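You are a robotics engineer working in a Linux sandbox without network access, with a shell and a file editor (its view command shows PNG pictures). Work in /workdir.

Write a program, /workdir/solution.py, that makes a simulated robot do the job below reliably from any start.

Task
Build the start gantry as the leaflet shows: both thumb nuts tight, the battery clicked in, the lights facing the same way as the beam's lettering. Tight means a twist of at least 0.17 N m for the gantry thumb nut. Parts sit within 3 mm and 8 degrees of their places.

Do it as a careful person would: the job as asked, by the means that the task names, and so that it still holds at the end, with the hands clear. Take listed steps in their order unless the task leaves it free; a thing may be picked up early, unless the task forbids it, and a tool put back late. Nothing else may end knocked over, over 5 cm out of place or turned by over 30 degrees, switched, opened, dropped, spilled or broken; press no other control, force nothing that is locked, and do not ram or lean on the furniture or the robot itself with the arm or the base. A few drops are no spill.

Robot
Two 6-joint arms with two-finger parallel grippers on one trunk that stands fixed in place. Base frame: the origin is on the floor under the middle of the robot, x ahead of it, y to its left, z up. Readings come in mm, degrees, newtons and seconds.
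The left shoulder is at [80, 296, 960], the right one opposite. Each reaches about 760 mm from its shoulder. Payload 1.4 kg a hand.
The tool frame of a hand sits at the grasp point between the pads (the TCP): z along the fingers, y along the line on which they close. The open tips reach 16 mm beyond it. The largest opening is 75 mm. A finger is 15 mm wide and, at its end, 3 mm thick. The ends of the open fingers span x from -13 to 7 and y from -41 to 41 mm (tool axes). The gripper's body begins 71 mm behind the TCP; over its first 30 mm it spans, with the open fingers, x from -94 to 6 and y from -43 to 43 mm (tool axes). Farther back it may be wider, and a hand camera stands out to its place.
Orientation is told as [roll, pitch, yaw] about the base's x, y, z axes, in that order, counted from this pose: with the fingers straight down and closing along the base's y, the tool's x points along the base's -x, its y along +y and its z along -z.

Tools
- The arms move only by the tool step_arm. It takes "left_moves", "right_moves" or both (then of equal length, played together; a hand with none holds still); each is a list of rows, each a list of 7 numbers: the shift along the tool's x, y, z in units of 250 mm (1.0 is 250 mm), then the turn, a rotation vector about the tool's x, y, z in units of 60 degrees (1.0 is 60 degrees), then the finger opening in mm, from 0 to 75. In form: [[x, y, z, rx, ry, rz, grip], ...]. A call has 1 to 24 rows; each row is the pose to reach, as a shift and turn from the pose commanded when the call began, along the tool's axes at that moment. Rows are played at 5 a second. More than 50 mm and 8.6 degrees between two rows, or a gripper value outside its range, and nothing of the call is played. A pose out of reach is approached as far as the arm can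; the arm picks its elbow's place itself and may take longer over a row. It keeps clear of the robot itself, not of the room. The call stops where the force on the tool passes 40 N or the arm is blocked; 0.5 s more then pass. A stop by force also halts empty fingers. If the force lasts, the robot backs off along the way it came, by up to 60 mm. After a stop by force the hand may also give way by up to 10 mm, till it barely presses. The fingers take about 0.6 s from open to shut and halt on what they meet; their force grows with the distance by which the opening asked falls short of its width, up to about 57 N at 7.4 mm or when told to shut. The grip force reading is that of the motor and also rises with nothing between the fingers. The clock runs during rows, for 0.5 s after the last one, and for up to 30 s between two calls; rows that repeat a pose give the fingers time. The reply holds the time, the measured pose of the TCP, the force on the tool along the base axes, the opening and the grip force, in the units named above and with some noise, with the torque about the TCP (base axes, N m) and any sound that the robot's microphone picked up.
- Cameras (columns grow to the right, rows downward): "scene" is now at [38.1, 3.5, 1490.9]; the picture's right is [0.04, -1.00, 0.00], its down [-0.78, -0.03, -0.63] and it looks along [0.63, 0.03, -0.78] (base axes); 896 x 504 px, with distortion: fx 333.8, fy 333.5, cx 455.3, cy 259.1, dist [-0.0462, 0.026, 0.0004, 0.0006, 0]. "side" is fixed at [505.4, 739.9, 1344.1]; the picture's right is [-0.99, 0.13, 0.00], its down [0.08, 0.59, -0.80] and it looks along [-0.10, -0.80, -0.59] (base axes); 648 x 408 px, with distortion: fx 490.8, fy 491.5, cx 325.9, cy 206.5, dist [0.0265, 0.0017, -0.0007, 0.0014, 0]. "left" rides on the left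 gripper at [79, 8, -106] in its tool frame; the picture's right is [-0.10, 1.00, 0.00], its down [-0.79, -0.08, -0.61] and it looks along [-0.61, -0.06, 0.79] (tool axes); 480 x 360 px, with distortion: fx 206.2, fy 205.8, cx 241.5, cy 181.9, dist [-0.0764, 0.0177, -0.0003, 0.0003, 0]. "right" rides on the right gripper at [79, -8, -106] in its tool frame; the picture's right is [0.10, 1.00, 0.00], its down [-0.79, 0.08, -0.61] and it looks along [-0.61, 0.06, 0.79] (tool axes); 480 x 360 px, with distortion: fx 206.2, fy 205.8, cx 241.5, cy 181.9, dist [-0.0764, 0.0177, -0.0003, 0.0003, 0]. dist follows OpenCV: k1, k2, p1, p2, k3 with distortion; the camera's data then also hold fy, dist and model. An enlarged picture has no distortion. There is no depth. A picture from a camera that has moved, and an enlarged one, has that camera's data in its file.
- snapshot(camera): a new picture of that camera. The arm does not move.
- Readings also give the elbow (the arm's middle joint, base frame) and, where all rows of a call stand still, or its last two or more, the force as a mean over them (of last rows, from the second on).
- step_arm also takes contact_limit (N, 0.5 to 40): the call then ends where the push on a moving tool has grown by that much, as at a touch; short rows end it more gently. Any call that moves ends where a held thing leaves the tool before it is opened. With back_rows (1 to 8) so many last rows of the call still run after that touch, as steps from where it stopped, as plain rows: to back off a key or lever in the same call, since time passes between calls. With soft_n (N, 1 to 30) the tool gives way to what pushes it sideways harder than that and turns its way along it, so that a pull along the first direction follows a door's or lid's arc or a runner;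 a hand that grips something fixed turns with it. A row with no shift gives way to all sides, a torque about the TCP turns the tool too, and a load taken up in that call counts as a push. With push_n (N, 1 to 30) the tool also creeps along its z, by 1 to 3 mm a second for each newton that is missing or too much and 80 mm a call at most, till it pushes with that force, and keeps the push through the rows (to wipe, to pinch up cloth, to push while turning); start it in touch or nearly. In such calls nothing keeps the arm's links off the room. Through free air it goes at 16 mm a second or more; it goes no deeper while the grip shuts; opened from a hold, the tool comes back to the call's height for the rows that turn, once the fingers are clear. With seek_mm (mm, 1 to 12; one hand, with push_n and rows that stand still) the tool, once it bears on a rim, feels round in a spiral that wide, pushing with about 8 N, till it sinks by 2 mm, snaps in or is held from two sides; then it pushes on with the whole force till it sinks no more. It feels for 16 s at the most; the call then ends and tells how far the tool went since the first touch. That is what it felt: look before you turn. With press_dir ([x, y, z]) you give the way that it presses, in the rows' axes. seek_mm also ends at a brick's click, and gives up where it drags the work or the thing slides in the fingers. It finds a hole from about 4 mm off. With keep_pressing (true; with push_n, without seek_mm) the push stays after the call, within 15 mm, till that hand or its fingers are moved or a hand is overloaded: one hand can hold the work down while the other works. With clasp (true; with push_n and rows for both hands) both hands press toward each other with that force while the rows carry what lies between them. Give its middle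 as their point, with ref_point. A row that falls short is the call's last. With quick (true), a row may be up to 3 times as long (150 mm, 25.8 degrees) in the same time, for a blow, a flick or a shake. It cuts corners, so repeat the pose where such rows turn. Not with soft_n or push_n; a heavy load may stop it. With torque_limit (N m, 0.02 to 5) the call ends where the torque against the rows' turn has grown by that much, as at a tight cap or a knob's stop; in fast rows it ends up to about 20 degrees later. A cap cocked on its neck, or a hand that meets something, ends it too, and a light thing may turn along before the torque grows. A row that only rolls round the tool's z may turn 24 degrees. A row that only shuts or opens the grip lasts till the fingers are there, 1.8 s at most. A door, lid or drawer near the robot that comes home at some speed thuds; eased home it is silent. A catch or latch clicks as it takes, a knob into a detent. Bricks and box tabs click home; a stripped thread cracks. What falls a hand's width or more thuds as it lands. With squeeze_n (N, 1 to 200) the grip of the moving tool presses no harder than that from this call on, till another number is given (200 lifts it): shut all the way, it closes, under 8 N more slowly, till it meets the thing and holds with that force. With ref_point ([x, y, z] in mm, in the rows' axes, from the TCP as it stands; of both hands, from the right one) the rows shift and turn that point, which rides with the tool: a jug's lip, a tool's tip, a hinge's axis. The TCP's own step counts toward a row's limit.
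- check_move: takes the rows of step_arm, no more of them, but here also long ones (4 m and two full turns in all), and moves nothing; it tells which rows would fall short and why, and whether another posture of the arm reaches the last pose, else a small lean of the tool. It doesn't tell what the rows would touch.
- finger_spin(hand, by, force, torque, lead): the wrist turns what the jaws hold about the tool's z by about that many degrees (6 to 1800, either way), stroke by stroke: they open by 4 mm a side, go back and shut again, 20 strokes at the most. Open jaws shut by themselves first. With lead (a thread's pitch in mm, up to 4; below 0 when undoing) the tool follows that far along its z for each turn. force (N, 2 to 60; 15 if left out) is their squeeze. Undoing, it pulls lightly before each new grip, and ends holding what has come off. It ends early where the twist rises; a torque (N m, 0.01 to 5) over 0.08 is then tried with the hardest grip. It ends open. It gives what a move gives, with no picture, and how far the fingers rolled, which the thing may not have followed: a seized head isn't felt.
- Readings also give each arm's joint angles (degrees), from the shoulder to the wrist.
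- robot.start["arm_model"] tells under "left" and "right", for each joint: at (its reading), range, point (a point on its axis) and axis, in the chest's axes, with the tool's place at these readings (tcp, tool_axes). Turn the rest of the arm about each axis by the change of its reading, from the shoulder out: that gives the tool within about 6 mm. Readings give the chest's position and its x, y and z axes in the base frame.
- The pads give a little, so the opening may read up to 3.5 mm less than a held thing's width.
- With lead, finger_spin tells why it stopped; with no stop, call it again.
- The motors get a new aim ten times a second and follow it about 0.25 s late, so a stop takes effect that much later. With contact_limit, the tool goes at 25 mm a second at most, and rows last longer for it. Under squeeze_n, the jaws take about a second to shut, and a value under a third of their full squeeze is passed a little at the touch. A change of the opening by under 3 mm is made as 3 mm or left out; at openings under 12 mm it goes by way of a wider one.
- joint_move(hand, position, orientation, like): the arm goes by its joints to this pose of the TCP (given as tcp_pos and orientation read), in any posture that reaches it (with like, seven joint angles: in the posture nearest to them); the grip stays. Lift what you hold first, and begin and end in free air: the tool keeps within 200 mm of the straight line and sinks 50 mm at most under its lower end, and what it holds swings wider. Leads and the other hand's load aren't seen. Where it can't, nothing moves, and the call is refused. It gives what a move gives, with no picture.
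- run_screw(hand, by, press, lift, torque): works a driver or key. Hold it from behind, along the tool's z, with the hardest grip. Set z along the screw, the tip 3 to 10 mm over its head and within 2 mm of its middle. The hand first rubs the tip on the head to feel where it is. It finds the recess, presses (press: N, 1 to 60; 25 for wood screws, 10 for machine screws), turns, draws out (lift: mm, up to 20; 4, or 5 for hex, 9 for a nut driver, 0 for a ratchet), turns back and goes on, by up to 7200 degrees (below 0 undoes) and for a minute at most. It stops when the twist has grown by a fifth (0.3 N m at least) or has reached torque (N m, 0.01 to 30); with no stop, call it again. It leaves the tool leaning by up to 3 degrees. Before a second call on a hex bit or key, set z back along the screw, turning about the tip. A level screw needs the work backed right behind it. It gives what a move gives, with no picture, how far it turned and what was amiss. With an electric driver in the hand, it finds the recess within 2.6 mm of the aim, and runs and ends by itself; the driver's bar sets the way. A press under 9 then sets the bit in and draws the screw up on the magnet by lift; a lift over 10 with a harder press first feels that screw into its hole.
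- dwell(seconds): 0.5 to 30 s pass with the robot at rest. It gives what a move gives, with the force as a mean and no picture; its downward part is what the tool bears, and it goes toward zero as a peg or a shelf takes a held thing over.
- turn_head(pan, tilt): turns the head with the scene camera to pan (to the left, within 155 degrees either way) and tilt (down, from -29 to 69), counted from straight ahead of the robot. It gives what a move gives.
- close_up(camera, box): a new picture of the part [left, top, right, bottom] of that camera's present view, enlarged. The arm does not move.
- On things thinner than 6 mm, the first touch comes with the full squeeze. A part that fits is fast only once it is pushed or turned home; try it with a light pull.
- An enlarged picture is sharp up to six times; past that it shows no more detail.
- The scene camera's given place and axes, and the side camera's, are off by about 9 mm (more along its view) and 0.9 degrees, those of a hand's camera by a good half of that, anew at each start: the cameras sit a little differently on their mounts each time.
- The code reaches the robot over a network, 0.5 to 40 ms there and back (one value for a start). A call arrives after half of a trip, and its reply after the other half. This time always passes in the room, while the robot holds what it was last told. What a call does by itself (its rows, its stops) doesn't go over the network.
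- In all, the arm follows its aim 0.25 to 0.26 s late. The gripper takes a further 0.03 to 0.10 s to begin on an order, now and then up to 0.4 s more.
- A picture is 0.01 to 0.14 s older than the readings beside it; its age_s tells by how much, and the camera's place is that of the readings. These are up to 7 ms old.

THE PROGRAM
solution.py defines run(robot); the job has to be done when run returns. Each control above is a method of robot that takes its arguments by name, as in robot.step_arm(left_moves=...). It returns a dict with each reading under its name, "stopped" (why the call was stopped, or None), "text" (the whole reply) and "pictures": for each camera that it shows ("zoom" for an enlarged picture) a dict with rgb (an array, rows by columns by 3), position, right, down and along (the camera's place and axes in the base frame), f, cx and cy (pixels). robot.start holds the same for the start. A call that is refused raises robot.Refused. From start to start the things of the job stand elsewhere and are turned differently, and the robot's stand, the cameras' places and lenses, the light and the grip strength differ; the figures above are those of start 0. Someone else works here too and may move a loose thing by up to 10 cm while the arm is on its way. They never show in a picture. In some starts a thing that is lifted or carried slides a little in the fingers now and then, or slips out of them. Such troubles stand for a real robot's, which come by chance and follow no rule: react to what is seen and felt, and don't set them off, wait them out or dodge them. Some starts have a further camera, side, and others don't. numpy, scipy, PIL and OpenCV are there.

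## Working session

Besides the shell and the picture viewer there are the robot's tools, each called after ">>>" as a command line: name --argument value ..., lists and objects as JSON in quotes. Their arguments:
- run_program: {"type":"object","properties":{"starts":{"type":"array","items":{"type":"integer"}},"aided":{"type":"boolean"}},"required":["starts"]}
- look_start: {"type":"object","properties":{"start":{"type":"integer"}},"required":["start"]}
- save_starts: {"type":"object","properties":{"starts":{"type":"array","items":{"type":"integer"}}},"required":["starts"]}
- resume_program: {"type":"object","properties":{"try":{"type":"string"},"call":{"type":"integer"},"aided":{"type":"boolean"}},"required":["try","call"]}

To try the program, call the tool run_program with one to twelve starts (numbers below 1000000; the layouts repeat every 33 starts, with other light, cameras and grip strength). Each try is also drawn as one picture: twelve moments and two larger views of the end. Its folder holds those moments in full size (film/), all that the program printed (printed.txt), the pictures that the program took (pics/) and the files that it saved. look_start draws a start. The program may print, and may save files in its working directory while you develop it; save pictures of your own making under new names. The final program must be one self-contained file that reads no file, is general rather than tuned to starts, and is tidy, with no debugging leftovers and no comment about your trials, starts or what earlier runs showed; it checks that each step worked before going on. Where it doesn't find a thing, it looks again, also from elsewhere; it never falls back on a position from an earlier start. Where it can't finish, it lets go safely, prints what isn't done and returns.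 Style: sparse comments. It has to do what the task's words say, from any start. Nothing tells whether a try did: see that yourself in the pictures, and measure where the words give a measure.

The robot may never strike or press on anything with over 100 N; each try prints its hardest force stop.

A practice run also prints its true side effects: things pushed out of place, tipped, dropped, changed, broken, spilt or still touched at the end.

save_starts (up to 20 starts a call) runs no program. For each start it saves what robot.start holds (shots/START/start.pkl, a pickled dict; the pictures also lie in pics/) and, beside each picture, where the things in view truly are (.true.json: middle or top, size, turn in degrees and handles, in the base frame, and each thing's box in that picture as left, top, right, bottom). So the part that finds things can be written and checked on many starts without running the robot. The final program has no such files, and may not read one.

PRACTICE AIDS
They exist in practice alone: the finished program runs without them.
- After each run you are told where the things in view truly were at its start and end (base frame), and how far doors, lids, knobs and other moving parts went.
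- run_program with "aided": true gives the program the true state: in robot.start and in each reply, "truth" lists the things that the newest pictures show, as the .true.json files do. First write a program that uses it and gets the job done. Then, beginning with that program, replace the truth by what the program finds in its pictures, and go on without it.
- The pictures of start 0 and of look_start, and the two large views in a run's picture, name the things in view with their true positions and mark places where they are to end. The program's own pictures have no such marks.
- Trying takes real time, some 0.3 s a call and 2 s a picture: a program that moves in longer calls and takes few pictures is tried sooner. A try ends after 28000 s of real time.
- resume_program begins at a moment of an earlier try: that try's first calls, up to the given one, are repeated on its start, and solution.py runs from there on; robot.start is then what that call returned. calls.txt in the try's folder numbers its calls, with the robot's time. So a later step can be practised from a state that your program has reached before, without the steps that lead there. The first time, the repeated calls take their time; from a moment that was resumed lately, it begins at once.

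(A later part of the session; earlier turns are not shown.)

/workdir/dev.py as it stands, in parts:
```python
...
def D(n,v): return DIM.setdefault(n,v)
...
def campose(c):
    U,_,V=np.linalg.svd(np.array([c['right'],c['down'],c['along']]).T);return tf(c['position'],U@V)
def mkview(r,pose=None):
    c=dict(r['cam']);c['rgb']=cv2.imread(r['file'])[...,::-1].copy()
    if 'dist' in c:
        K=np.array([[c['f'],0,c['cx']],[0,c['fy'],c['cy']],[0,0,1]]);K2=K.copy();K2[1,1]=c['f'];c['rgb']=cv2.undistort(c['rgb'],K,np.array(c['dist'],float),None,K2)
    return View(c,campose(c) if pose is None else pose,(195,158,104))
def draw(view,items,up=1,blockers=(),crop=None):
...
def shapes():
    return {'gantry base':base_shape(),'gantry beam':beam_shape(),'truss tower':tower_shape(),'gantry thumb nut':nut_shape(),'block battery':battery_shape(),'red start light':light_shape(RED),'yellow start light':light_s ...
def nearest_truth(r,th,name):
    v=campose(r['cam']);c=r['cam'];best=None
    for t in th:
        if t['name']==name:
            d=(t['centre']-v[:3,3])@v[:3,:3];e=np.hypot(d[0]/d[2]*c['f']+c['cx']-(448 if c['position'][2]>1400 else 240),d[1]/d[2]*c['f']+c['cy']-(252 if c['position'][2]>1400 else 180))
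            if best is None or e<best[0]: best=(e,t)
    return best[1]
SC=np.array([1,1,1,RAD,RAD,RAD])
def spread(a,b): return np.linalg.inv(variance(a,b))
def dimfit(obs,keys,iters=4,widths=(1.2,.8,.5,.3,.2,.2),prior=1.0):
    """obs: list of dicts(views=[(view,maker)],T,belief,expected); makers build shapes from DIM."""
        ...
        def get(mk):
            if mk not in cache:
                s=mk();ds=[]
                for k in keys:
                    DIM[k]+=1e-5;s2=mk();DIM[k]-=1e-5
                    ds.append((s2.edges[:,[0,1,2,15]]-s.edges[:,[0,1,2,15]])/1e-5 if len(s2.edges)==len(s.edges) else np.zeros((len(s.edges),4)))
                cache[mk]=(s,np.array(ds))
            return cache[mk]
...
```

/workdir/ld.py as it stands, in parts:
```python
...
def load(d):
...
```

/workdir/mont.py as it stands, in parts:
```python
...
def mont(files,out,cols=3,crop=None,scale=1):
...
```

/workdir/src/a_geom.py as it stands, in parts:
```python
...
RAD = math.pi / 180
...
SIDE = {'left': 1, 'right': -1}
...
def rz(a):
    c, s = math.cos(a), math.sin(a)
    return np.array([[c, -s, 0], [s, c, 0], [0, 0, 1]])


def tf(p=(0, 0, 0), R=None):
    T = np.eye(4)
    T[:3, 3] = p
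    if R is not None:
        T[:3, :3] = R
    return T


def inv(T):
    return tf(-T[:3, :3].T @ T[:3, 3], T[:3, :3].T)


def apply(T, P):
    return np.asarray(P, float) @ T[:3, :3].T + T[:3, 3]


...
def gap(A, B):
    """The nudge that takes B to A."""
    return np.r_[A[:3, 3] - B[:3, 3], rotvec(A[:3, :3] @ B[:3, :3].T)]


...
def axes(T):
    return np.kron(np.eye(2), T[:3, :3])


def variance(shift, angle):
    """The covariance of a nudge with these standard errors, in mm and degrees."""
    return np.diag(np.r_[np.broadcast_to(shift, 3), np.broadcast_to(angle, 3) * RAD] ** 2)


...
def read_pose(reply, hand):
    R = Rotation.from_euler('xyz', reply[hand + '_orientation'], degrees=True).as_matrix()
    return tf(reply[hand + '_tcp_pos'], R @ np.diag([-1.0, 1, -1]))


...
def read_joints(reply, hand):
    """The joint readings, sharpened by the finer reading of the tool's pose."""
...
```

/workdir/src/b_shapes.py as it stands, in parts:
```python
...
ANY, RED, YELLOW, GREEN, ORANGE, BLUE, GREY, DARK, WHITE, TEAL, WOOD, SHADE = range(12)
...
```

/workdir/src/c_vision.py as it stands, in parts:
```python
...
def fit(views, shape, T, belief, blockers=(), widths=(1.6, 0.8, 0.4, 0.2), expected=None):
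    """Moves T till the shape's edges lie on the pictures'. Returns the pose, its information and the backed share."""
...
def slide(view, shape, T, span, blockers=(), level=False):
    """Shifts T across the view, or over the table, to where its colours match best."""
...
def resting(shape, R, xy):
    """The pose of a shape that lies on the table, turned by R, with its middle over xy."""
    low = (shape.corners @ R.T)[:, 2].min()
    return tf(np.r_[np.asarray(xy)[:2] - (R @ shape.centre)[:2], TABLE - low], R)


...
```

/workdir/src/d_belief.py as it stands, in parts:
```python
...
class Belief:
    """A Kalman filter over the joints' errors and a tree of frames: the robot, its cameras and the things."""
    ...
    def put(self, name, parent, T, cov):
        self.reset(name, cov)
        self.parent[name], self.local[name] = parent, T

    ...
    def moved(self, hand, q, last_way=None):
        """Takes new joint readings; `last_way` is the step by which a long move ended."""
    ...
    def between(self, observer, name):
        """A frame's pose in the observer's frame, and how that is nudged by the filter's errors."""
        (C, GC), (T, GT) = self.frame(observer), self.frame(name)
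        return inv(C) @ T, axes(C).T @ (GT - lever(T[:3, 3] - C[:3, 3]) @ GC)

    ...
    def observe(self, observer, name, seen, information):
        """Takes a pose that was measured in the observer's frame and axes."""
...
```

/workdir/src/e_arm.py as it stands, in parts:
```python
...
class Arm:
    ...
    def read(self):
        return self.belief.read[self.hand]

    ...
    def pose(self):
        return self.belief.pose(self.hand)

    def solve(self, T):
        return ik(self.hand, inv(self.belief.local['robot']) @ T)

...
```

```bash
cd /workdir && cat src/e_arm.py dev.py build.py exp/devtools.py ld.py mont.py
```

```text
# ---------------------------------------------------------------- moving the arms

# By joint, backward and forward: how far it trails its command, and the least one-row pulse that moves it.
TRAIL = np.array([[0.35, 1.3, 1.25, 0.95, 0.9, 0.9], [0.35, 1.3, 0.8, 0.9, 0.9, 0.9]]) * RAD
PULSE = np.array([[1.2, 2.05, 1.9, 1.0, 1.25, 1.15], [1.2, 1.55, 1.5, 1.0, 1.25, 1.15]]) * RAD
PULSE_GAIN = np.array([0.2, 0.57, 0.63, 0.29, 0.36, 0.33])
PULSE_NOISE = np.array([0.12, 0.06, 0.07, 0.04, 0.04, 0.04]) * RAD
JOINTS = np.arange(6)
CHOICES = np.array(list(itertools.product((0, 1), repeat=6))[1:], bool)


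class Trouble(Exception):
    """A step went wrong."""


class Arm:
    """Moves one arm in its true joint angles, allowing for friction."""

    def __init__(self, robot, belief, hand):
        self.robot, self.belief, self.hand = robot, belief, hand
        self.aim = read_pose(robot.start, hand)
        self.grip = min(75.0, robot.start[hand + '_width'])
        self.trail, self.pulse = TRAIL.copy(), PULSE.copy()
        self.take(robot.start)

    def take(self, reply, last_way=None):
        self.reply, self.width = reply, reply[self.hand + '_width']
        self.belief.moved(self.hand, read_joints(reply, self.hand), last_way)

    @property
    def q(self):
        return self.belief.joints(self.hand)

    @property
    def read(self):
        return self.belief.read[self.hand]

    @property
    def pose(self):
        return self.belief.pose(self.hand)

    def solve(self, T):
        return ik(self.hand, inv(self.belief.local['robot']) @ T)

    def send(self, commands, last_way=None, **options):
        """Plays commanded joint angles, one a row."""
        poses, before = [], self.aim
        for T in fk(self.hand, np.array(commands)):
            d = gap(T, before)
            n = math.ceil(max(np.linalg.norm(d[:3]) / 48, np.linalg.norm(d[3:]) / (8.3 * RAD), 1))
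            poses += [nudged(before, d * (k + 1) / n) for k in range(n)]
            before = T
        for first in range(0, len(poses), 24):
            steps = [inv(self.aim) @ T for T in poses[first:first + 24]]
            rows = [[*(T[:3, 3] / 250), *(rotvec(T) / (60 * RAD)), self.grip] for T in steps]
            reply = self.robot.step_arm(**{self.hand + '_moves': np.array(rows).tolist()}, **options)
            self.aim = poses[first:first + 24][-1]
            self.take(reply, last_way if first + 24 >= len(poses) else None)
            if reply['stopped']:
                self.regain()
                raise Trouble(f"the {self.hand} arm was stopped: {reply['stopped']}")

    def regain(self):
        """Sets the commanded pose to the measured one."""
        position, orientation = (list(self.reply[self.hand + key]) for key in ('_tcp_pos', '_orientation'))
        self.aim = read_pose(self.reply, self.hand)
        try:
            self.take(self.robot.joint_move(hand=self.hand, position=position, orientation=orientation))
        except self.robot.Refused:
            pass

    def fingers(self, width, **options):
        self.grip = float(width)
        self.send([self.read] * 2, **options)

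    def follow(self, path, speed=45.0, pause=(), relax=True):
        """Goes through these joint angles at `speed` mm a row, and waits at those numbered in `pause`."""
        commands, here, way = [], self.q, np.zeros(6)
        for i, q in enumerate(path):
            d = gap(fk(self.hand, q), fk(self.hand, here))
            n = math.ceil(max(np.linalg.norm(d[:3]) / speed, np.linalg.norm(d[3:]) / (speed / 6 * RAD),
                              abs(q - here).max() / (speed / 5 * RAD), 1e-3))
            step = q - here
            way = np.where(way * step > 0, way + step, step)
            sense = np.clip(way / (0.25 * RAD), -1, 1)
            lead = sense * self.trail[(sense > 0).astype(int), JOINTS]
            for k in range(1, n + 1):
                true = here + step * k / n
                wanted = true - self.belief.misreading(self.hand, true, sense)
                commands.append(wanted + lead)
            commands += commands[-1:] * (2 if i == len(path) - 1 else i in pause)
            here = q
        self.send(commands + [wanted] * relax, way)
        if relax:
            late = np.clip((wanted - self.read) * sense, -0.5 * RAD, 0.5 * RAD)
            self.trail[(sense > 0).astype(int), JOINTS] += 0.15 * late * (abs(way) > 3 * RAD)

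    def line(self, T, speed=15.0, **options):
        """Takes the tool straight to a pose."""
        start = self.pose
        d = gap(T, start)
        n = math.ceil(max(np.linalg.norm(d[:3]) / speed, np.linalg.norm(d[3:]) / (speed / 3 * RAD), 1e-3))
        path = self.solve(np.array([nudged(start, d * (k + 1) / n) for k in range(n)]))
        if room(path).min() < -3:
            raise Trouble(f'a pose is out of the {self.hand} arm\'s reach')
        self.follow(path, **options)

    def miss(self, T, point, tolerance):
        """How far the tool is from a pose, at a point of its own, in tolerances."""
        here = self.pose
        return np.r_[apply(T, point) - apply(here, point), gap(T, here)[3:]] / tolerance

    def settle(self, T, point=(0, 0, 0), across=0.8, up=1.2, tilt=1.5, yaw=1.5, tries=6):
        """Edges up to a pose by short pulses, which move the joints by less than they would slip."""
        tolerance = np.array([across, across, up, tilt * RAD, tilt * RAD, yaw * RAD])
        for _ in range(tries):
            miss = self.miss(T, point, tolerance)
            if abs(miss).max() < 1:
                return True
            J = jacobian(self.hand, self.q, apply(self.pose, point)) / tolerance[:, None]
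            effect, plans = np.linalg.norm(J, axis=0), []
            for used in CHOICES:
                step = np.zeros(6)
                A = J[:, used]
                step[used] = np.linalg.solve(A.T @ A + np.diag((0.2 * effect[used]) ** 2), A.T @ miss)
                noise = effect * (PULSE_NOISE + 0.2 * abs(step)) * used
                plans.append((((J @ step - miss) ** 2).sum() + (noise ** 2).sum(), step))
            step = min(plans, key=lambda plan: plan[0])[1]
            if abs(step).max() > 1.2 * RAD:
                self.line(T)
            else:
                self.tap(step)
        return abs(self.miss(T, point, tolerance)).max() < 1

    def tap(self, step):
        start, forward = self.read, (step > 0).astype(int)
        while True:
            push = np.sign(step) * (self.pulse[forward, JOINTS] + abs(step) / PULSE_GAIN)
            d = gap(fk(self.hand, start + push), self.aim)
            if abs(step).max() < 0.05 * RAD or (np.linalg.norm(d[:3]) < 46 and np.linalg.norm(d[3:]) < 8 * RAD):
                break
            step = step * 0.85
        self.send([start + push, start + step])
        short = np.clip((abs(step) - (self.read - start) * np.sign(step)) / PULSE_GAIN, -0.6 * RAD, 0.6 * RAD)
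        self.pulse[forward, JOINTS] += 0.45 * short * (step != 0)
        self.pulse = np.clip(self.pulse, 0.5 * PULSE, 2 * PULSE)

    def sink(self, depth, point=(0, 0, 0)):
        """Lowers a point of the tool softly, by the shoulder alone. Returns how far it sank."""
        before = apply(self.pose, point)
        step = np.zeros(6)
        step[1] = -depth / jacobian(self.hand, self.q, before)[2, 1]
        lead = np.sign(step) * self.trail[int(depth > 0)]
        self.send([self.read + lead + step * k for k in (0.3, 0.65, 1, 1)])
        return before[2] - apply(self.pose, point)[2]
import pickle,glob,os,sys,json,time
DIM={}
def D(n,v): return DIM.setdefault(n,v)
for f in sorted(glob.glob('/workdir/src/*.py')): exec(compile(open(f).read(),f,'exec'))
from ld import load
from mont import mont
np.set_printoptions(precision=2,suppress=True,linewidth=200)
def campose(c):
    U,_,V=np.linalg.svd(np.array([c['right'],c['down'],c['along']]).T);return tf(c['position'],U@V)
def mkview(r,pose=None):
    c=dict(r['cam']);c['rgb']=cv2.imread(r['file'])[...,::-1].copy()
    if 'dist' in c:
        K=np.array([[c['f'],0,c['cx']],[0,c['fy'],c['cy']],[0,0,1]]);K2=K.copy();K2[1,1]=c['f'];c['rgb']=cv2.undistort(c['rgb'],K,np.array(c['dist'],float),None,K2)
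    return View(c,campose(c) if pose is None else pose,(195,158,104))
def draw(view,items,up=1,blockers=(),crop=None):
    im=np.clip(view.image[...,::-1],0,255).astype(np.uint8).copy()
    if up!=1: im=cv2.resize(im,None,fx=up,fy=up,interpolation=cv2.INTER_CUBIC)
    al=[]
    for shape,T in items:
        e=seen_edges(view,shape,T,blockers,.5)
        if e is None: continue
        b=edge_terms(view,e,T,.2)[3]
        for (u,v),k in zip((e['uv']+.5)*up-.5,b): cv2.circle(im,(int(u*16),int(v*16)),14,(0,255,0) if k>.5 else (255,0,255),-1,cv2.LINE_AA,4)
        al.append(e['uv']*up)
    if crop and al:
        al=np.vstack(al);c=(al.min(0)+al.max(0))/2;x=int(np.clip(c[0]-crop[0]/2,0,max(0,im.shape[1]-crop[0])));y=int(np.clip(c[1]-crop[1]/2,0,max(0,im.shape[0]-crop[1])));im=im[y:y+crop[1],x:x+crop[0]]
    return im
def shapes():
    return {'gantry base':base_shape(),'gantry beam':beam_shape(),'truss tower':tower_shape(),'gantry thumb nut':nut_shape(),'block battery':battery_shape(),'red start light':light_shape(RED),'yellow start light':light_shape(YELLOW),'green start light':light_shape(GREEN),'chequered flag':flag_shape()}
def nearest_truth(r,th,name):
    v=campose(r['cam']);c=r['cam'];best=None
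    for t in th:
        if t['name']==name:
            d=(t['centre']-v[:3,3])@v[:3,:3];e=np.hypot(d[0]/d[2]*c['f']+c['cx']-(448 if c['position'][2]>1400 else 240),d[1]/d[2]*c['f']+c['cy']-(252 if c['position'][2]>1400 else 180))
            if best is None or e<best[0]: best=(e,t)
    return best[1]
SC=np.array([1,1,1,RAD,RAD,RAD])
def spread(a,b): return np.linalg.inv(variance(a,b))
def dimfit(obs,keys,iters=4,widths=(1.2,.8,.5,.3,.2,.2),prior=1.0):
    """obs: list of dicts(views=[(view,maker)],T,belief,expected); makers build shapes from DIM."""
    d0=np.array([DIM[k] for k in keys],float);n=len(keys)
    for w in widths:
      for it in range(2):
        cache={}
        def get(mk):
            if mk not in cache:
                s=mk();ds=[]
                for k in keys:
                    DIM[k]+=1e-5;s2=mk();DIM[k]-=1e-5
                    ds.append((s2.edges[:,[0,1,2,15]]-s.edges[:,[0,1,2,15]])/1e-5 if len(s2.edges)==len(s.edges) else np.zeros((len(s.edges),4)))
                cache[mk]=(s,np.array(ds))
            return cache[mk]
        A=np.eye(n)/prior**2;b=(d0-np.array([DIM[k] for k in keys]))/prior**2;keep=[]
        for o in obs:
            H=np.zeros((6+n,6+n));g=np.zeros(6+n);T=o['T'];bs=[]
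            for v,mk in o['views']:
                s,ds=get(mk);e=seen_edges(v,s,T,o.get('blockers',()),2.5*w)
                if e is None: continue
                idx,bulge=LAST;r,J,wt,bk=edge_terms(v,e,T,w);bs.append(np.average(bk,weights=e['weight']))
                dP=(ds[:,idx,:3]+ds[:,idx,3:]*bulge)@T[:3,:3].T
                J=np.c_[J,(dP*J[:,:3]).sum(2).T];H+=(J.T*wt)@J;g+=(J.T*wt)@r
            o['b']=np.mean(bs) if bs else 0
            H[:6,:6]+=o['belief'];g[:6]+=o['belief']@gap(o['expected'],T);Hi=np.linalg.inv(H[:6,:6])
            A+=H[6:,6:]-H[6:,:6]@Hi@H[:6,6:];b+=g[6:]-H[6:,:6]@Hi@g[:6];keep.append((Hi,H[:6,6:],g[:6]))
        dd=np.linalg.solve(A,b)
        for k,x in zip(keys,dd): DIM[k]+=x
        for o,(Hi,B,g) in zip(obs,keep): o['T']=nudged(o['T'],Hi@(g-B@dd))
    print('  '.join(f'{k} {DIM[k]:.2f}({s:.2f})' for k,s in zip(keys,np.sqrt(np.diag(np.linalg.inv(A))))),'| backed',np.array([o['b'] for o in obs]))
import sys,re,glob,json,os
"""build.py [extra files]: dev build. build.py final: the tidy program."""
src=''.join(open(f).read() for f in sorted(glob.glob('/workdir/src/*.py')))
src=re.sub(r"D\('\w+', *(-?[\w.]+)\)",r'\1',src)
if sys.argv[1:]==['final']:
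    src=''.join(l for l in src.splitlines(True) if not l.rstrip().endswith('#D'))
else:
    src+=open('/workdir/exp/devtools.py').read()+''.join(open(f).read() for f in sys.argv[1:])
open('/workdir/solution.py','w').write(src);compile(src,'solution.py','exec');print(src.count('\n'),'lines')


import pickle, time, sys, traceback
class Log:
    def __init__(s, robot):
        s.r = robot; s.log = []; s.start = robot.start; s.Refused = robot.Refused; s.t = 0; s.n = 0; s.add('start', {}, robot.start)
    def add(s, n, k, r):
        d = {a: b for a, b in r.items() if a != 'pictures'}
        d['pics'] = {c: {a: b for a, b in p.items() if a != 'rgb'} for c, p in r.get('pictures', {}).items()}
        s.t = r.get('t', s.t); s.log.append((n, k, d))
    def save(s): pickle.dump(s.log, open('log.pkl', 'wb'))
    def __getattr__(s, n):
        def f(**k):
            r = getattr(s.r, n)(**k); s.add(n, k, r); return r
        return f
np.set_printoptions(precision=2, suppress=True, linewidth=200)
SC = np.array([1, 1, 1, RAD, RAD, RAD])
import pickle,glob,cv2,numpy as np,os
def load(d):
    log=pickle.load(open(d+'/log.pkl','rb'))
    fs=[f for f in sorted(glob.glob(d+'/pics/*.png'),key=lambda f:int(os.path.basename(f).split('_')[0])) if not os.path.basename(f).startswith('000')]
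    k=0;last=None
    for i,(n,a,r) in enumerate(log):
        if 'left_tcp_pos' in r:last=r
        r['last']=last
        if i and r['pics']:
            r['file']=fs[k];k+=1;r['cam']=list(r['pics'].values())[0]
    return log
import cv2,sys,numpy as np
def mont(files,out,cols=3,crop=None,scale=1):
    ims=[]
    for f in files:
        im=cv2.imread(f) if isinstance(f,str) else f
        if crop: im=im[crop[1]:crop[3],crop[0]:crop[2]]
        if scale!=1: im=cv2.resize(im,None,fx=scale,fy=scale,interpolation=cv2.INTER_AREA if scale<1 else cv2.INTER_CUBIC)
        im=im.copy()
        if isinstance(f,str): cv2.putText(im,f[-40:],(2,12),0,0.4,(0,0,255),1)
        ims.append(im)
    h=max(i.shape[0] for i in ims);w=max(i.shape[1] for i in ims)
    rows=(len(ims)+cols-1)//cols
    M=np.zeros((rows*h,cols*w,3),np.uint8)
    for k,i in enumerate(ims): M[k//cols*h:k//cols*h+i.shape[0],k%cols*w:k%cols*w+i.shape[1]]=i
    cv2.imwrite(out,M)
if __name__=='__main__':
    cols=int(sys.argv[1]); scale=float(sys.argv[2])
    mont(sys.argv[3:],'v/m.png',cols,None,scale)
```

```bash
cd /workdir && cat t7.py t9.py t11.py exp/e5.py exp/e7.py dump.py; ls runs runs/008_start0 runs/012* | head -80
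```

```text
from dev import *
S=shapes();I=np.eye(3);Q=math.pi/2
def rests(n):
    if 'light' in n: return [(R,360) for R in (I,rx(Q),rx(-Q),ry(Q),ry(-Q),rx(2*Q))]
    if 'flag' in n: return [(R,360) for R in (I,)]
    if 'batt' in n: return [(rx(-Q),360)]
    if 'nut' in n: return [(I,1)]
    if 'tower' in n: return [(I,90)]
    return [(I,180 if 'base' in n else 360)]
out=[];ims=[];bf=pickle.load(open('v/basefits8.pkl','rb'))
for d,(x,y,yaw) in [('runs/008_start0',(612,8,85)),('runs/008_start21',(612,-7,-81))]:
    log=load(d);th=[r for n,k,r in log if r.get('truth')and n=='snapshot'][0]['truth'];bel=Belief();T0=tf((x,y,740),rz(yaw*RAD))
    bel.put('base',None,T0,variance((.3,.3,.1),(.05,.05,.3)));BF={i:(T,b,H) for dd,i,T,b,H in bf if dd==d}
    for h in SIDE: bel.put(h+' camera',h,inv(read_pose(log[0][2],h))@campose(log[0][2]['pics'][h]),variance((4.5,3,5.5),.4))
    for i,(n,k,r) in enumerate(log):
        for h in SIDE:
            if 'left_tcp_pos' in r: bel.moved(h,read_joints(r,h))
        if i in BF and BF[i][1]>.72:
            T,b,H=BF[i];C=campose(r['cam']);cam=k['camera']+' camera';g=gap(bel.pose(cam)@inv(C)@T,bel.pose('base'))/SC
            Hc=np.linalg.inv(axes(C).T@(np.linalg.inv(H)+variance(.1,.05))@axes(C));bel.observe(cam,'base',inv(C)@T,Hc)
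        if r.get('tag') in S and k['camera']!='scene':
            t0=time.time();name=r['tag'];s=S[name];v=mkview(r,bel.pose(k['camera']+' camera'));t=nearest_truth(r,th,name);px=v.project(t['centre'])[0]
            res=[]
            for T in guesses(v,s,rests(name),px,8,keep=6):
                T=slide(v,s,T,3,level=True)
                T,H,b=fit([v],s,T,spread((3,3,.7),(.3,.3,10)),widths=(2,1.6,.8,.4,.2));m,a=match(v,s,T);res.append((m[0]*(1+b),b,m[0]/a,T))
            res.sort(key=lambda x:-x[0]);_,b,m,T=res[0]
            print(d[-2:],i,name[:14],'b%.2f m%.2f'%(b,m),[int(x[0]) for x in res],apply(T,s.centre)-t['centre'],round(heading(T)/RAD),t['yaw'])
            out.append((d,i,name,T,v.pose));up=1 if 'base' in name or 'beam' in name or 'tower' in name else 2
            ims.append(draw(v,[(s,T)],up,crop=(320,300)))
    print({h:(bel.errors[h][0]/RAD,bel.local[h+' camera'][:3,3]) for h in SIDE})
pickle.dump(out,open('v/fits.pkl','wb'))
mont(ims[:30],'v/m.png',6)
from dev import *
from scipy.optimize import least_squares
data=pickle.load(open('v/basefits8.pkl','rb'))
def grav(h,q):
    L=links(h,q);m=[(L[1],(0,0,132),1.4),(L[2],(125,0,50),1.0),(L[3],(60,0,40),.5),(L[4],(30,0,0),.4),(L[5],(75,0,-8),.75)]
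    tau=np.zeros(6)
    for i,(T,c,w) in enumerate(m):
        J=jacobian(h,q,apply(T,c));tau[:i+2]+=-J[2,:i+2]*w*9.81e-3
    return tau
for d,(x,y,yaw) in [('runs/008_start0',(612,8,85)),('runs/008_start21',(612,-7,-81))]:
    log=load(d);T0=tf((x,y,740),rz(yaw*RAD))
    for h in SIDE:
        obs=[];play=np.zeros(6);qp=None;PL={}
        for i,(n,k,r) in enumerate(log):
            q=read_joints(r['last'],h)
            if qp is not None: play=np.clip(play+(q-qp)/RAD/.15,-1,1)
            qp=q;PL[i]=play
        for dd,i,T,b,H in data:
            if dd==d and log[i][1]['camera']==h and b>.7:
                r=log[i][2];C=campose(r['cam']);q=read_joints(r['last'],h);M=inv(fk(h,q))@C
                qc=[l[2]['qc'][-1] for l in log[:i] if 'qc' in l[2]][-1]
                obs.append((q,M,inv(C)@T,grav(h,q),qc-q,PL[i],i))
        print(d,h,len(obs),'mount scatter',np.std([gap(o[1],obs[0][1])/SC for o in obs],0), np.median([o[1][:3,3] for o in obs],0))
        for name,sb,sl,st in [('play',1,0,0),('play+lag',1,1,0),('play+tanh',1,0,1)]:
            def res(p,raw=False):
                out=[]
                Tb=nudged(T0,np.r_[p[24:26],0,0,0,p[26]*RAD])
                for q,M,CT,tau,lag,pl,i in obs:
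                    P=fk(h,q+p[:6]*RAD+p[12:18]*tau*RAD+sb*p[18:24]*pl*RAD+sl*p[27:33]*lag+st*p[27:33]*np.tanh(tau/.05)*RAD)@nudged(M,p[6:12]*SC)@CT
                    out.append(gap(P,Tb)/SC)
                if raw: return np.array(out)
                return np.r_[(np.array(out)/[.5,.5,.5,.15,.2,.15]).ravel(),p[:6]/3,p[6:9]/4,p[9:12]/.6,p[12:18]/[1,.3,.3,1,1,1],p[18:24]/.5,p[24:27]/[.3,.3,.3],p[27:33]/.3]
            s=least_squares(res,np.zeros(33),loss='soft_l1');print('  ',name,'med',1.48*np.median(abs(res(s.x,True)),0),'off',s.x[:6],'mount',s.x[6:12],'\n        comp',s.x[12:18],'back',s.x[18:24],'x',s.x[27:33])
from dev import *
import functools
hand_shape(75);obs=[]
mk={}
for d in sorted(glob.glob('runs/012_*')):
    log=load(d)
    for h in SIDE:
        M=tf((79.5,7.75*SIDE[h],-106.35),(inv(read_pose(log[0][2],h))@campose(log[0][2]['pics'][h]))[:3,:3])
        vs=[(mkview(r,M),mk.setdefault(round(r['last'][h+'_width'],1),functools.partial(hand_shape,round(r['last'][h+'_width'],1)))) for n,k,r in log if k.get('camera')==h]
        B=lever(-M[:3,3]);bel=np.linalg.inv(B@variance((3.5,3,6),.55)@B.T)
        o=dict(views=vs,T=tf(),expected=tf(),belief=bel,M=M);obs.append(o)
        best=[]
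        for dx in (-5,0,5):
          for dy in (-4,0,4):
            T=tf((dx*.8,dy,dx*.6))
            for w in (3,2,1.2,.8):
                for it in range(1):
                    es=[(v,seen_edges(v,m(),T,(),2.5*w)) for v,m in vs]
                    for _ in range(4):
                        r,J,wt,bk=(np.concatenate(a) for a in zip(*(edge_terms(v,e,T,w) for v,e in es)));T=nudged(T,np.linalg.solve((J.T*wt)@J+bel,(J.T*wt)@r+bel@gap(tf(),T)))
            best.append((bk.mean(),T))
        o['T']=max(best,key=lambda x:x[0])[1]
print(list(mk))
dimfit(obs,'b3 i3 t3 z2 b2 i2 t2 z1 b1 i1 t1 b0 i0 t0'.split(),prior=3)
g=np.array([gap(inv(o['T'])@o['M'],o['M'])/SC for o in obs]);print(g.mean(0),g.std(0))
mont([draw(v,[(m(),o['T'])],2)[:600] for o in obs[:3] for v,m in o['views']],'v/m.png',2)
LO=np.array([-100,-80,-84,-85,-85,-115])*RAD;HI=np.array([100,110,78,85,85,115])*RAD
def run(robot):
    np.set_printoptions(precision=2,suppress=True,linewidth=200)
    r=Log(robot);A={'left':Arm(r,'left'),'right':Arm(r,'right')}
    def park(h):
        q=A[h].q();T=fk(h,q);A[h].go([min(T[0,3],330),T[1,3],1000],[0,-15,0]);A[h].goq(np.array([22*SIDE[h],-25,30,70,0,0])*RAD)
    park('left');park('right')
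    r.turn_head(pan=0,tilt=55)
    x=r.snapshot(camera='scene');c=x['pictures']['scene'];th=x['truth']
    def tag(n): r.log[-1][2]['tag']=n
    for t in th:
        if 'leaf' in t['name']: continue
        zoom(r,'scene',c,t['centre'],4 if 'base' in t['name'] or 'beam' in t['name'] else 6);tag(t['name'])
    base=[t for t in th if 'base' in t['name']][0]
    rng=np.random.default_rng(1)
    def sample(h,p,dmax,zmin):
        for k in range(20000):
            T=pose([rng.uniform(250,base['centre'][0]-60),rng.uniform(-150,400)*SIDE[h],rng.uniform(zmin,1000)],[rng.uniform(-35,35),rng.uniform(-55,20),rng.uniform(-110,110)])
            try:q=ik(h,T)
            except ValueError: continue
            if (q<LO).any() or (q>HI).any(): continue
            cam=T[:3,:3]@[79,0,-106]+T[:3,3];d=T[:3,:3].T@(p-cam);dist=np.linalg.norm(d);d/=dist
            al=np.array([-.61,0,.79]);dn=np.array([-.79,0,-.61])
            if cam[2]<955 or cam[0]<200 or cam[1]<-450 or d@al<.85 or d@dn/(d@al)>-.22 or d@dn/(d@al)<-.55 or dist>dmax+k/60: continue
            return q
    for h in A:
        a=A[h]
        for k in range(24):
            p=np.array(base['centre'])+[-60,0,-60]
            q=sample(h,p,420,945)
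            for sg in ([1] if k%6 else [1,-1,np.array([1,-1,1,-1,1,-1]),-np.array([1,-1,1,-1,1,-1])]):
                if k%6==0: a.goq(q-sg*np.array([3,2.5,2.5,3,3,3])*RAD,hold=0)
                ffgo(a,q)
                cc=r.snapshot(camera=h)['pictures'][h];tag('wide')
                zoom(r,h,cc,p+[40,0,0],1.8);tag('kin')
        for t in th:
            p=np.array(t['centre'])
            if 'leaf' in t['name'] or 'base' in t['name'] or (p[1]>0)!=(h=='left'): continue
            for k in range(2):
                q=sample(h,p,240,935)
                if q is None: continue
                ffgo(a,q);cc=r.snapshot(camera=h)['pictures'][h];tag('wide')
                zoom(r,h,cc,p,1.8 if 'beam' in t['name'] else 3.2);tag(t['name'])
        park(h)
    r.save()
def run(robot):
    r = Log(robot); b = Belief(); A = {h: Arm(r, b, h) for h in SIDE}
    for h, a in A.items():
        a.follow([np.array([22*SIDE[h],-25,30,70,0,0])*RAD])
    r.turn_head(pan=0, tilt=56)
    c = r.snapshot(camera='scene')['pictures']['scene']
    def px(p):
        d = (np.array(p) - c['position']) @ camera_pose(c)[:3, :3]; return d[:, :2] / d[:, 2:] * c['f'] + (c['cx'], c['cy'])
    uv = px([(200, 560, 740), (200, -560, 740), (800, 0, 1000), (160, 0, 740)])
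    lo, hi = uv.min(0), uv.max(0)
    w, h = 180, 101
    for y in np.linspace(lo[1], hi[1] - h, math.ceil((hi[1] - lo[1] - 4) / (h - 4))):
        for x in np.linspace(lo[0], hi[0] - w, math.ceil((hi[0] - lo[0] - 4) / (w - 4))):
            r.close_up(camera='scene', box=[int(x), int(y), int(x) + w, int(y) + h])
    for h, a in A.items():
        a.follow([a.solve(tf((340, 150 * SIDE[h], 980), rz(-.3 * SIDE[h]) @ ry(175 * RAD)))])
        r.close_up(camera=h, box=[120, 130, 360, 310])
        a.fingers(30); r.close_up(camera=h, box=[120, 130, 360, 310])
        if h == 'left': a.follow([np.array([22*SIDE[h],-25,30,70,0,0])*RAD])
    r.save()
import json,glob,pickle,sys
import numpy as np
for s in list(range(36))+[66,67]:
    try: st=pickle.load(open(f'shots/{s}/start.pkl','rb'))
    except Exception as e: print(s,e); continue
    th={}
    for f in glob.glob(f'shots/{s}/pics/*.true.json'):
        for t in json.load(open(f))['things']:
            th[(t['name'],tuple(t['centre']))]=t
    print('==',s,list(st['pictures']),st['head pan, tilt'],st['left_tcp_pos'],st['right_tcp_pos'], st['chest position'])
    print('   ','; '.join(f"{t['name'].replace('gantry ','').replace(' start light','').replace('truss ','').replace('chequered ','').replace('block ','').replace('thumb ','')} {[int(v) for v in t['centre']]} y{t['yaw']:.0f}"+(f" t{t['tilt']}" if t['tilt'] else '') for k,t in sorted(th.items())))
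runs:
001_start0
004_start0
005_start0
006_start0
007_start12
007_start31
008_start0
008_start21
009_start0
009_start21
010_start0
010_start12
010_start21
010_start31
011_start1
011_start2
012_start10
012_start11
012_start12
012_start13
012_start14
012_start18
012_start20
012_start24
012_start27
012_start3
012_start31
012_start6

runs/008_start0:
calls.txt
film
film.png
log.pkl
pics
printed.txt
solution.py

runs/012_start10:
calls.txt
film
film.png
log.pkl
pics
printed.txt
solution.py

runs/012_start11:
calls.txt
film
film.png
log.pkl
pics
printed.txt
solution.py

runs/012_start12:
calls.txt
film
film.png
log.pkl
pics
printed.txt
solution.py

runs/012_start13:
calls.txt
film
film.png
log.pkl
pics
printed.txt
solution.py

runs/012_start14:
calls.txt
film
film.png
log.pkl
```

View /workdir/v/m.png

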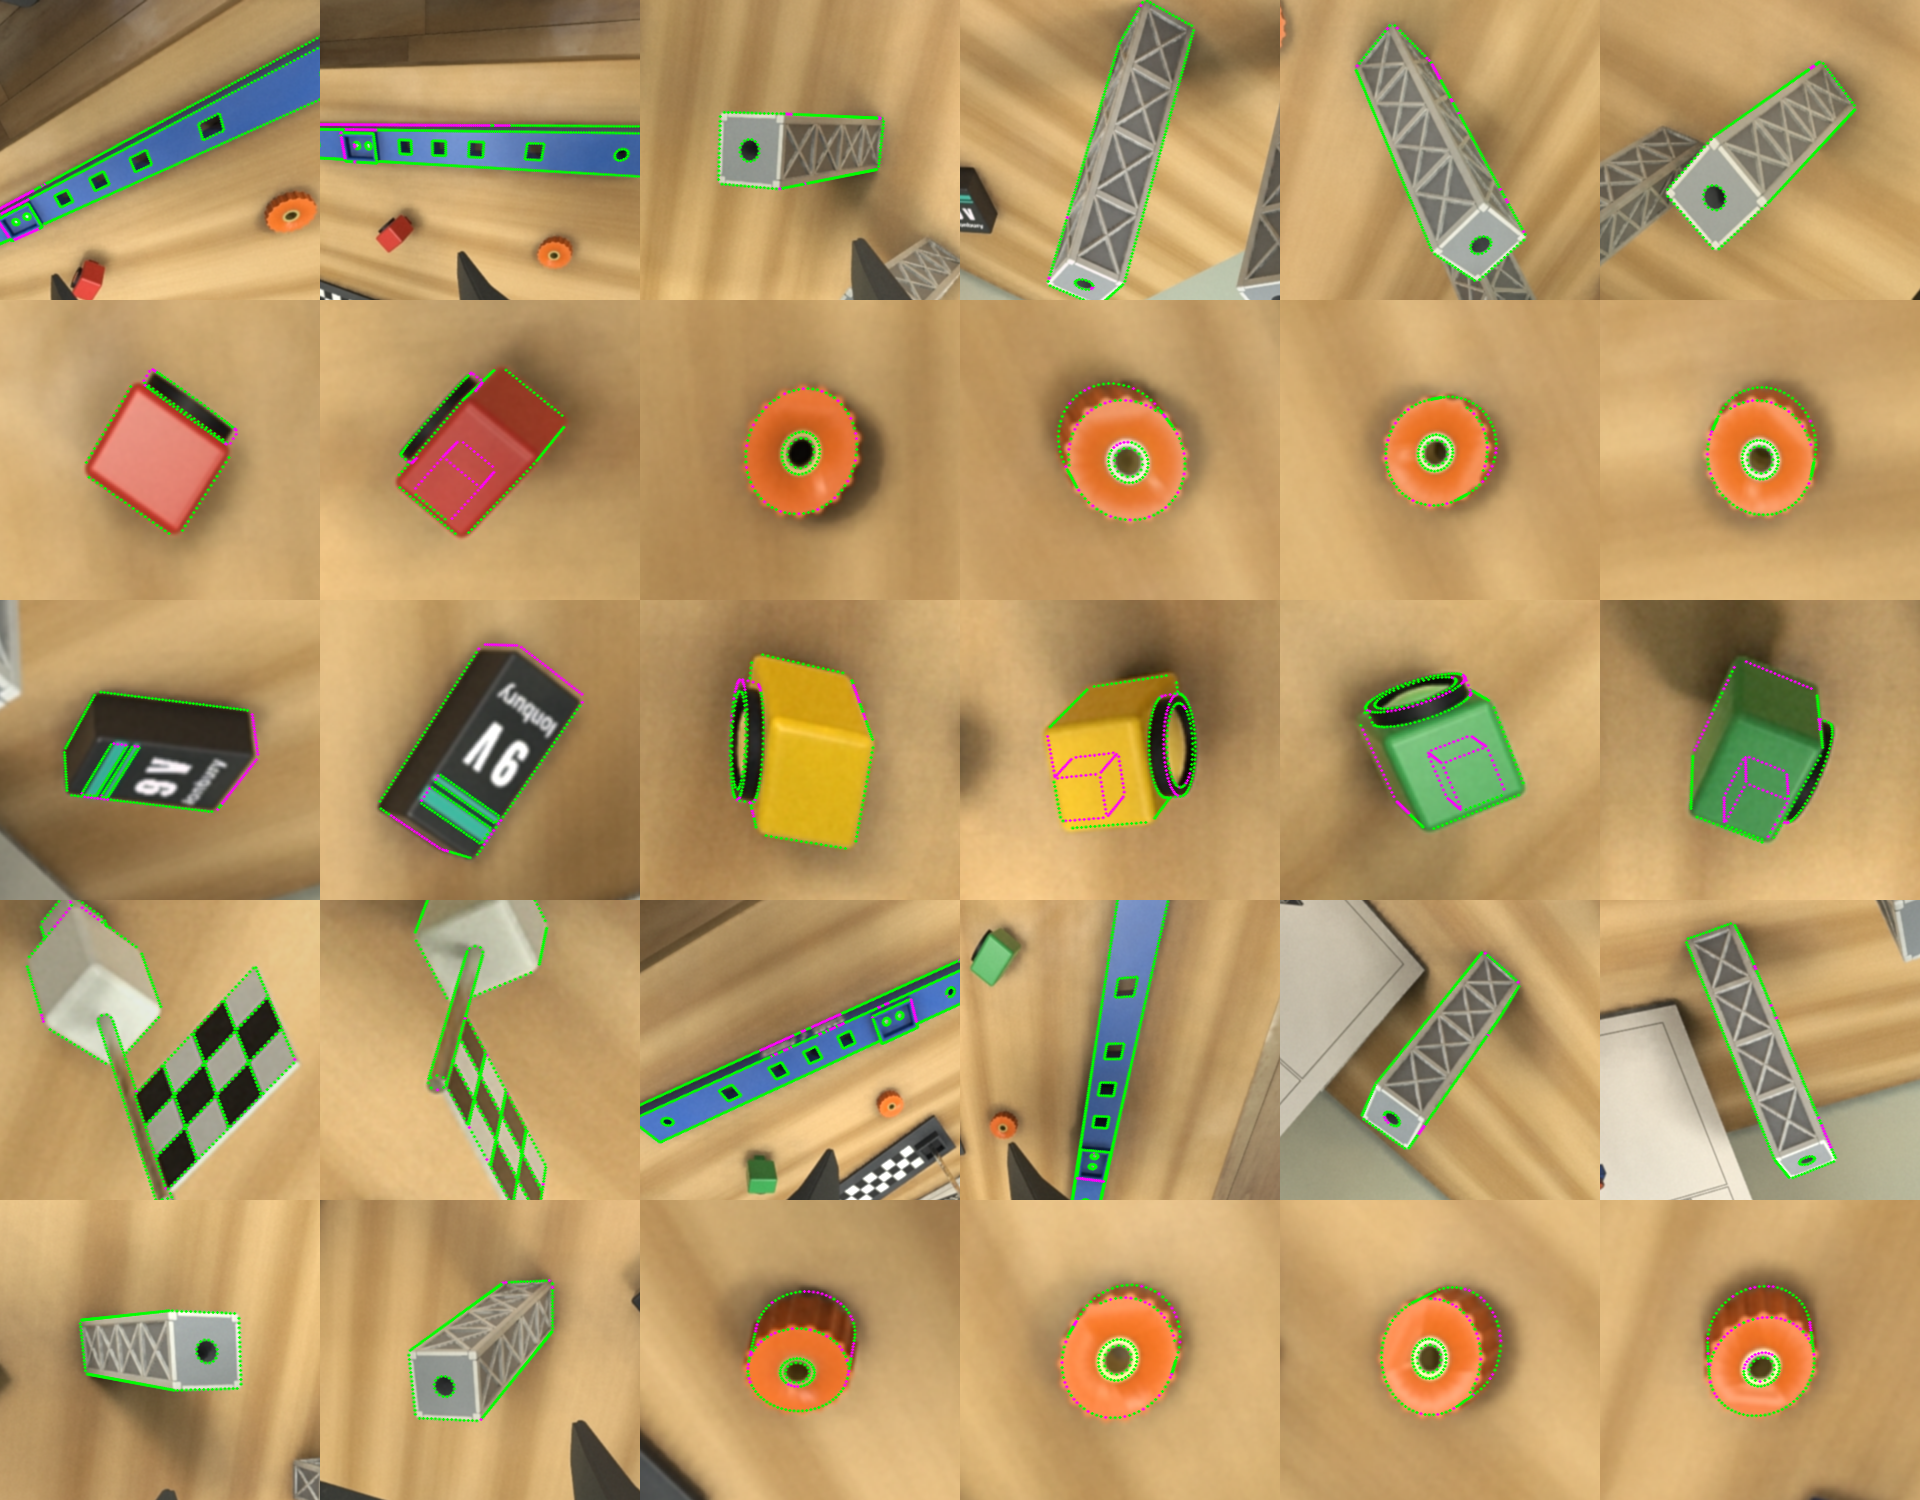

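View /workdir/start0/pics/000_scene.png

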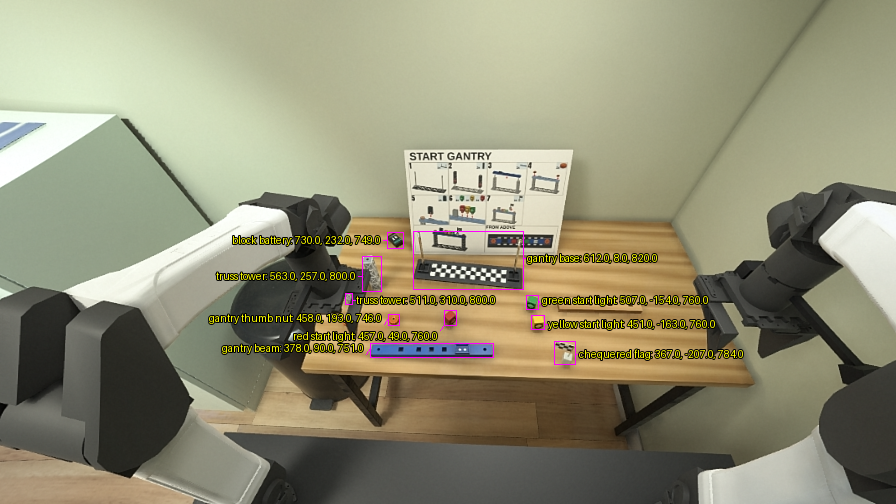

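```bash
cd /workdir && python3 - <<'E'
import re
s=open('src/b_shapes.py').read()
for k,v in dict(b3=-56.2,i3=2.4,t3=21.7,z2=-11.1,b2=-29.7,i2=1.0,t2=7.55,z1=2.4,b1=-16.9,i1=0.12,t1=5.15,b0=-4.65,i0=0.13,t0=2.7).items():
    s,n=re.subn(r"D\('%s', *-?[\d.]+\)"%k,"D('%s', %s)"%(k,v),s);assert n
open('src/b_shapes.py','w').write(s)
E
cat > setd.py <<'E'
import re,sys,glob
"""setd.py k=v ... : sets tunable dims in src"""
for f in glob.glob('/workdir/src/*.py'):
    s=open(f).read()
    for a in sys.argv[1:]:
        k,v=a.split('=');s=re.sub(r"D\('%s', *-?[\w.]+\)"%k,"D('%s', %s)"%(k,v),s)
    open(f,'w').write(s)
E
cat > t12.py <<'E'
from dev import *
bf=pickle.load(open('v/basefits8.pkl','rb'))
for d,(x,y,yaw) in [('runs/008_start0',(612,8,85)),('runs/008_start21',(612,-7,-81))]:
    log=load(d);bel=Belief();T0=tf((x,y,740),rz(yaw*RAD))
    bel.put('base',None,T0,variance((.3,.3,.1),(.05,.05,.3)));BF={i:(T,b,H) for dd,i,T,b,H in bf if dd==d}
    for h in SIDE: bel.put(h+' camera',h,inv(read_pose(log[0][2],h))@campose(log[0][2]['pics'][h]),variance((4.5,3,5.5),.4))
    rows=[]
    for i,(n,k,r) in enumerate(log):
        for h in SIDE:
            if 'left_tcp_pos' in r: bel.moved(h,read_joints(r,h))
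        if i in BF and BF[i][1]>.6:
            T,b,H=BF[i];C=campose(r['cam']);cam=k['camera']+' camera';g=gap(bel.pose(cam)@inv(C)@T,bel.pose('base'))
            R=np.linalg.inv(H)+variance(.1,.05);R2=axes(C).T@R@axes(C)
            Tp,A=bel.between(cam,'base');S_=A@bel.cov@A.T+R2;e=gap(inv(C)@T,Tp);chi=e@np.linalg.solve(S_,e)
            rows.append((k['camera'][0],i,b,chi,g/SC))
            if chi<60 and b>.72: bel.observe(cam,'base',inv(C)@T,np.linalg.inv(R2))
    for h in 'lr':
        rr=[r for r in rows if r[0]==h];print(d,h,len(rr),'chi',[int(r[3]) for r in rr],'\n  med',1.48*np.median(abs(np.array([r[4] for r in rr[5:]])),0))
    print({h:(bel.errors[h][0]/RAD,bel.errors[h][1]/RAD,bel.local[h+' camera'][:3,3]) for h in SIDE})
E
python3 t12.py; python3 t9.py | grep -A1 -E "^runs|  play " | cut -c1-220
```

```text
runs/008_start0 l 36 chi [2, 2, 2, 2, 2, 6, 2, 3, 5, 3, 0, 0, 1, 8, 3, 4, 2, 8, 3, 1, 2, 0, 3, 1, 2, 3, 0, 23, 15, 10, 30, 6, 17, 4, 3, 3] 
  med [0.69 0.92 0.87 0.13 0.2  0.11]
runs/008_start0 r 36 chi [1, 0, 0, 1, 6, 117, 4, 2, 4, 2, 1, 2, 2, 10, 0, 11, 6, 634, 5, 2, 2, 3, 7, 3, 17, 5, 4, 32, 12, 7, 7, 1, 5, 79, 1, 2] 
  med [0.7  0.77 1.14 0.19 0.29 0.16]
{'left': (array([ 0.36,  0.77, -1.49,  0.39,  0.02,  1.49]), array([0.  , 0.02, 0.18, 0.27, 0.47, 0.29]), array([  80.54,   10.91, -114.12])), 'right': (array([ 0.25,  0.23, -0.98, -0.31, -1.12, -0.18]), array([0.  , 0.04, 0.18, 0.15, 0.66, 0.3 ]), array([  83.17,   -8.11, -109.21]))}
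runs/008_start21 l 36 chi [25, 24, 23, 26, 51, 22, 23, 35, 17, 5, 6, 1, 3, 10, 2, 2, 14, 11, 6, 5, 2, 3, 12, 39, 214, 3, 4, 1316, 376, 500, 1349, 4, 1519, 8, 14, 26] 
  med [1.26 1.15 1.37 0.32 0.37 0.13]
runs/008_start21 r 36 chi [12, 1, 1, 0, 7, 31, 23, 4, 15, 24, 12, 3, 3, 33, 5, 15, 32, 9, 23, 3, 7, 3, 3, 11, 5, 4, 17, 3, 4, 12, 0, 12, 0, 15, 8, 4] 
  med [0.56 1.29 0.98 0.17 0.29 0.16]
{'left': (array([-1.1 , -1.5 , -0.14, -2.28,  0.32, -0.22]), array([0.  , 0.1 , 0.03, 0.14, 0.98, 0.39]), array([  84.68,    8.76, -116.33])), 'right': (array([-1.24,  0.59, -2.71,  1.07,  0.69, -0.94]), array([0.  , 0.02, 0.29, 0.11, 0.12, 0.37]), array([  74.92,  -11.  , -108.59]))}
runs/008_start0 left 31 mount scatter [0.46 0.55 0.27 0.04 0.06 0.04] [  79.07    6.99 -107.28]
   play med [0.47 0.42 0.59 0.14 0.13 0.15] off [ 0.26  0.36 -1.93  0.66  0.04  1.33] mount [  1.03   2.73 -10.04  -0.33   0.4   -0.06] 
        comp [0.   0.03 0.29 0.05 0.46 0.24] back [-0.15 -0.11 -0.02 -0.02 -0.07 -0.14] x [0. 0. 0. 0. 0. 0.]
--
runs/008_start0 right 34 mount scatter [0.31 0.21 0.15 0.04 0.04 0.03] [  79.55   -8.08 -105.89]
   play med [0.4  0.47 0.7  0.13 0.22 0.12] off [ 0.26 -0.04 -0.05 -0.08 -1.01 -0.28] mount [ 4.1   0.52 -5.22  0.53  0.69 -0.03] 
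        comp [0.   0.03 0.01 0.25 0.47 0.49] back [-0.17 -0.06 -0.02 -0.05 -0.11 -0.09] x [0. 0. 0. 0. 0. 0.]
--
runs/008_start21 left 31 mount scatter [0.26 0.5  0.2  0.03 0.05 0.02] [  78.92    7.72 -106.79]
   play med [0.53 0.57 0.71 0.14 0.23 0.1 ] off [-0.01 -0.71 -1.4  -3.03  0.15 -0.39] mount [ 5.05  2.17 -8.23  0.12 -0.   -0.11] 
        comp [ 0.    0.06  0.23 -0.05  0.66  0.23] back [-0.15 -0.03 -0.01 -0.06 -0.09 -0.1 ] x [0. 0. 0. 0. 0. 0.]
--
runs/008_start21 right 35 mount scatter [0.17 0.15 0.11 0.03 0.04 0.03] [  79.53   -7.77 -105.93]
   play med [0.42 0.57 0.7  0.21 0.27 0.14] off [-0.34  0.38 -1.3   0.83  0.4  -1.23] mount [-4.17 -2.79 -2.37 -0.24  0.15  0.08] 
        comp [0.   0.   0.18 0.01 0.18 0.15] back [-0.17 -0.07 -0.02 -0.05 -0.11 -0.14] x [0. 0. 0. 0. 0. 0.]
```

```bash
cd /workdir && cat > t13.py <<'E'
from dev import *
import functools
S=shapes();I=np.eye(3)
fits=pickle.load(open('v/fits.pkl','rb'));logs={d:load(d) for d in {f[0] for f in fits}}
MK={'gantry beam':beam_shape,'truss tower':tower_shape,'gantry thumb nut':nut_shape,'block battery':battery_shape,'chequered flag':flag_shape}
for c,k in (('red',RED),('yellow',YELLOW),('green',GREEN)): MK[c+' start light']=functools.partial(light_shape,k)
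G={}
for d,i,name,T,C in fits:
    r=logs[d][i][2];v=mkview(r,C);s=S[name]
    if 'light' in name:
        th=[r for n,k,r in logs[d] if r.get('truth')and n=='snapshot'][0]['truth'];t=nearest_truth(r,th,name)
        if t['tilt']: continue
        T=resting(s,rz(t['yaw']*RAD),apply(T,s.centre));T=slide(v,s,T,5,level=True);T,H,b=fit([v],s,T,spread((3,3,1),(.3,.3,10)),widths=(2,1.6,.8,.4,.2))
    G.setdefault(name.split()[-1],[]).append(dict(views=[(v,MK[name])],T=T,expected=T,belief=spread((5,5,1.5),(.4,.4,10))))
ims=[]
for g,keys in dict(light='lw ld l0 l1 lr ringr ringi ringz ringd',nut='nutr nut0 insr nutbore insz nut1',battery='batw batt batl batr labw s0 s1 s2 s3',flag='fw f0 f1 fr poler pole1 cx0 cx1 cz0 cz1',tower='towerw tower0 bore',beam='beam beamw holer sqhole lightx flagx batx sockl sockw sockh studx studr studz beaml').items():
    print(g,len(G[g]));dimfit(G[g],keys.split(),prior=1.0)
    if g in('light','battery','nut'): ims+=[draw(v,[(m(),o['T'])],3,crop=(400,400)) for o in G[g][:5] for v,m in o['views']]
mont(ims,'v/m.png',5,None,.8)
E
python3 t13.py
```

```text
light 10
lw 11.91(0.07)  ld 9.99(0.06)  l0 11.26(0.65)  l1 40.19(0.59)  lr 2.30(0.31)  ringr 10.08(0.09)  ringi 9.85(0.16)  ringz 26.65(0.59)  ringd 12.90(0.07) | backed [0.88 0.81 0.84 0.81 0.78 0.82 0.79 0.78 0.84 0.71]
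nut 8
nutr 12.65(0.05)  nut0 1.67(0.60)  insr 4.62(0.05)  nutbore 2.77(0.07)  insz 12.12(0.58)  nut1 11.82(0.57) | backed [0.85 0.81 0.83 0.83 0.83 0.82 0.85 0.85]
battery 4
batw 12.90(0.10)  batt 8.49(0.20)  batl 45.75(0.25)  batr 1.46(0.46)  labw 12.40(0.15)  s0 36.63(0.22)  s1 40.56(0.22)  s2 33.31(0.21)  s3 35.01(0.22) | backed [0.85 0.82 0.83 0.78]
flag 4
fw 8.86(0.13)  f0 11.95(0.37)  f1 33.95(0.34)  fr 1.45(0.49)  poler 1.56(0.05)  pole1 88.11(0.45)  cx0 1.01(0.13)  cx1 37.26(0.19)  cz0 58.92(0.35)  cz1 85.94(0.41) | backed [0.87 0.88 0.82 0.85]
tower 8
towerw 11.99(0.04)  tower0 0.12(0.52)  bore 3.39(0.06) | backed [0.81 0.84 0.78 0.86 0.85 0.79 0.9  0.85]
beam 4
beam 15.45(0.24)  beamw 12.93(0.04)  holer 3.42(0.11)  sqhole 5.34(0.06)  lightx 30.05(0.13)  flagx 72.12(0.16)  batx -72.06(0.26)  sockl 16.58(0.25)  sockw 12.16(0.13)  sockh 6.69(0.31)  studx 5.93(0.24)  studr 2.98(0.17)  studz -0.26(0.42)  beaml 142.93(0.24) | backed [0.8  0.74 0.81 0.84]
```

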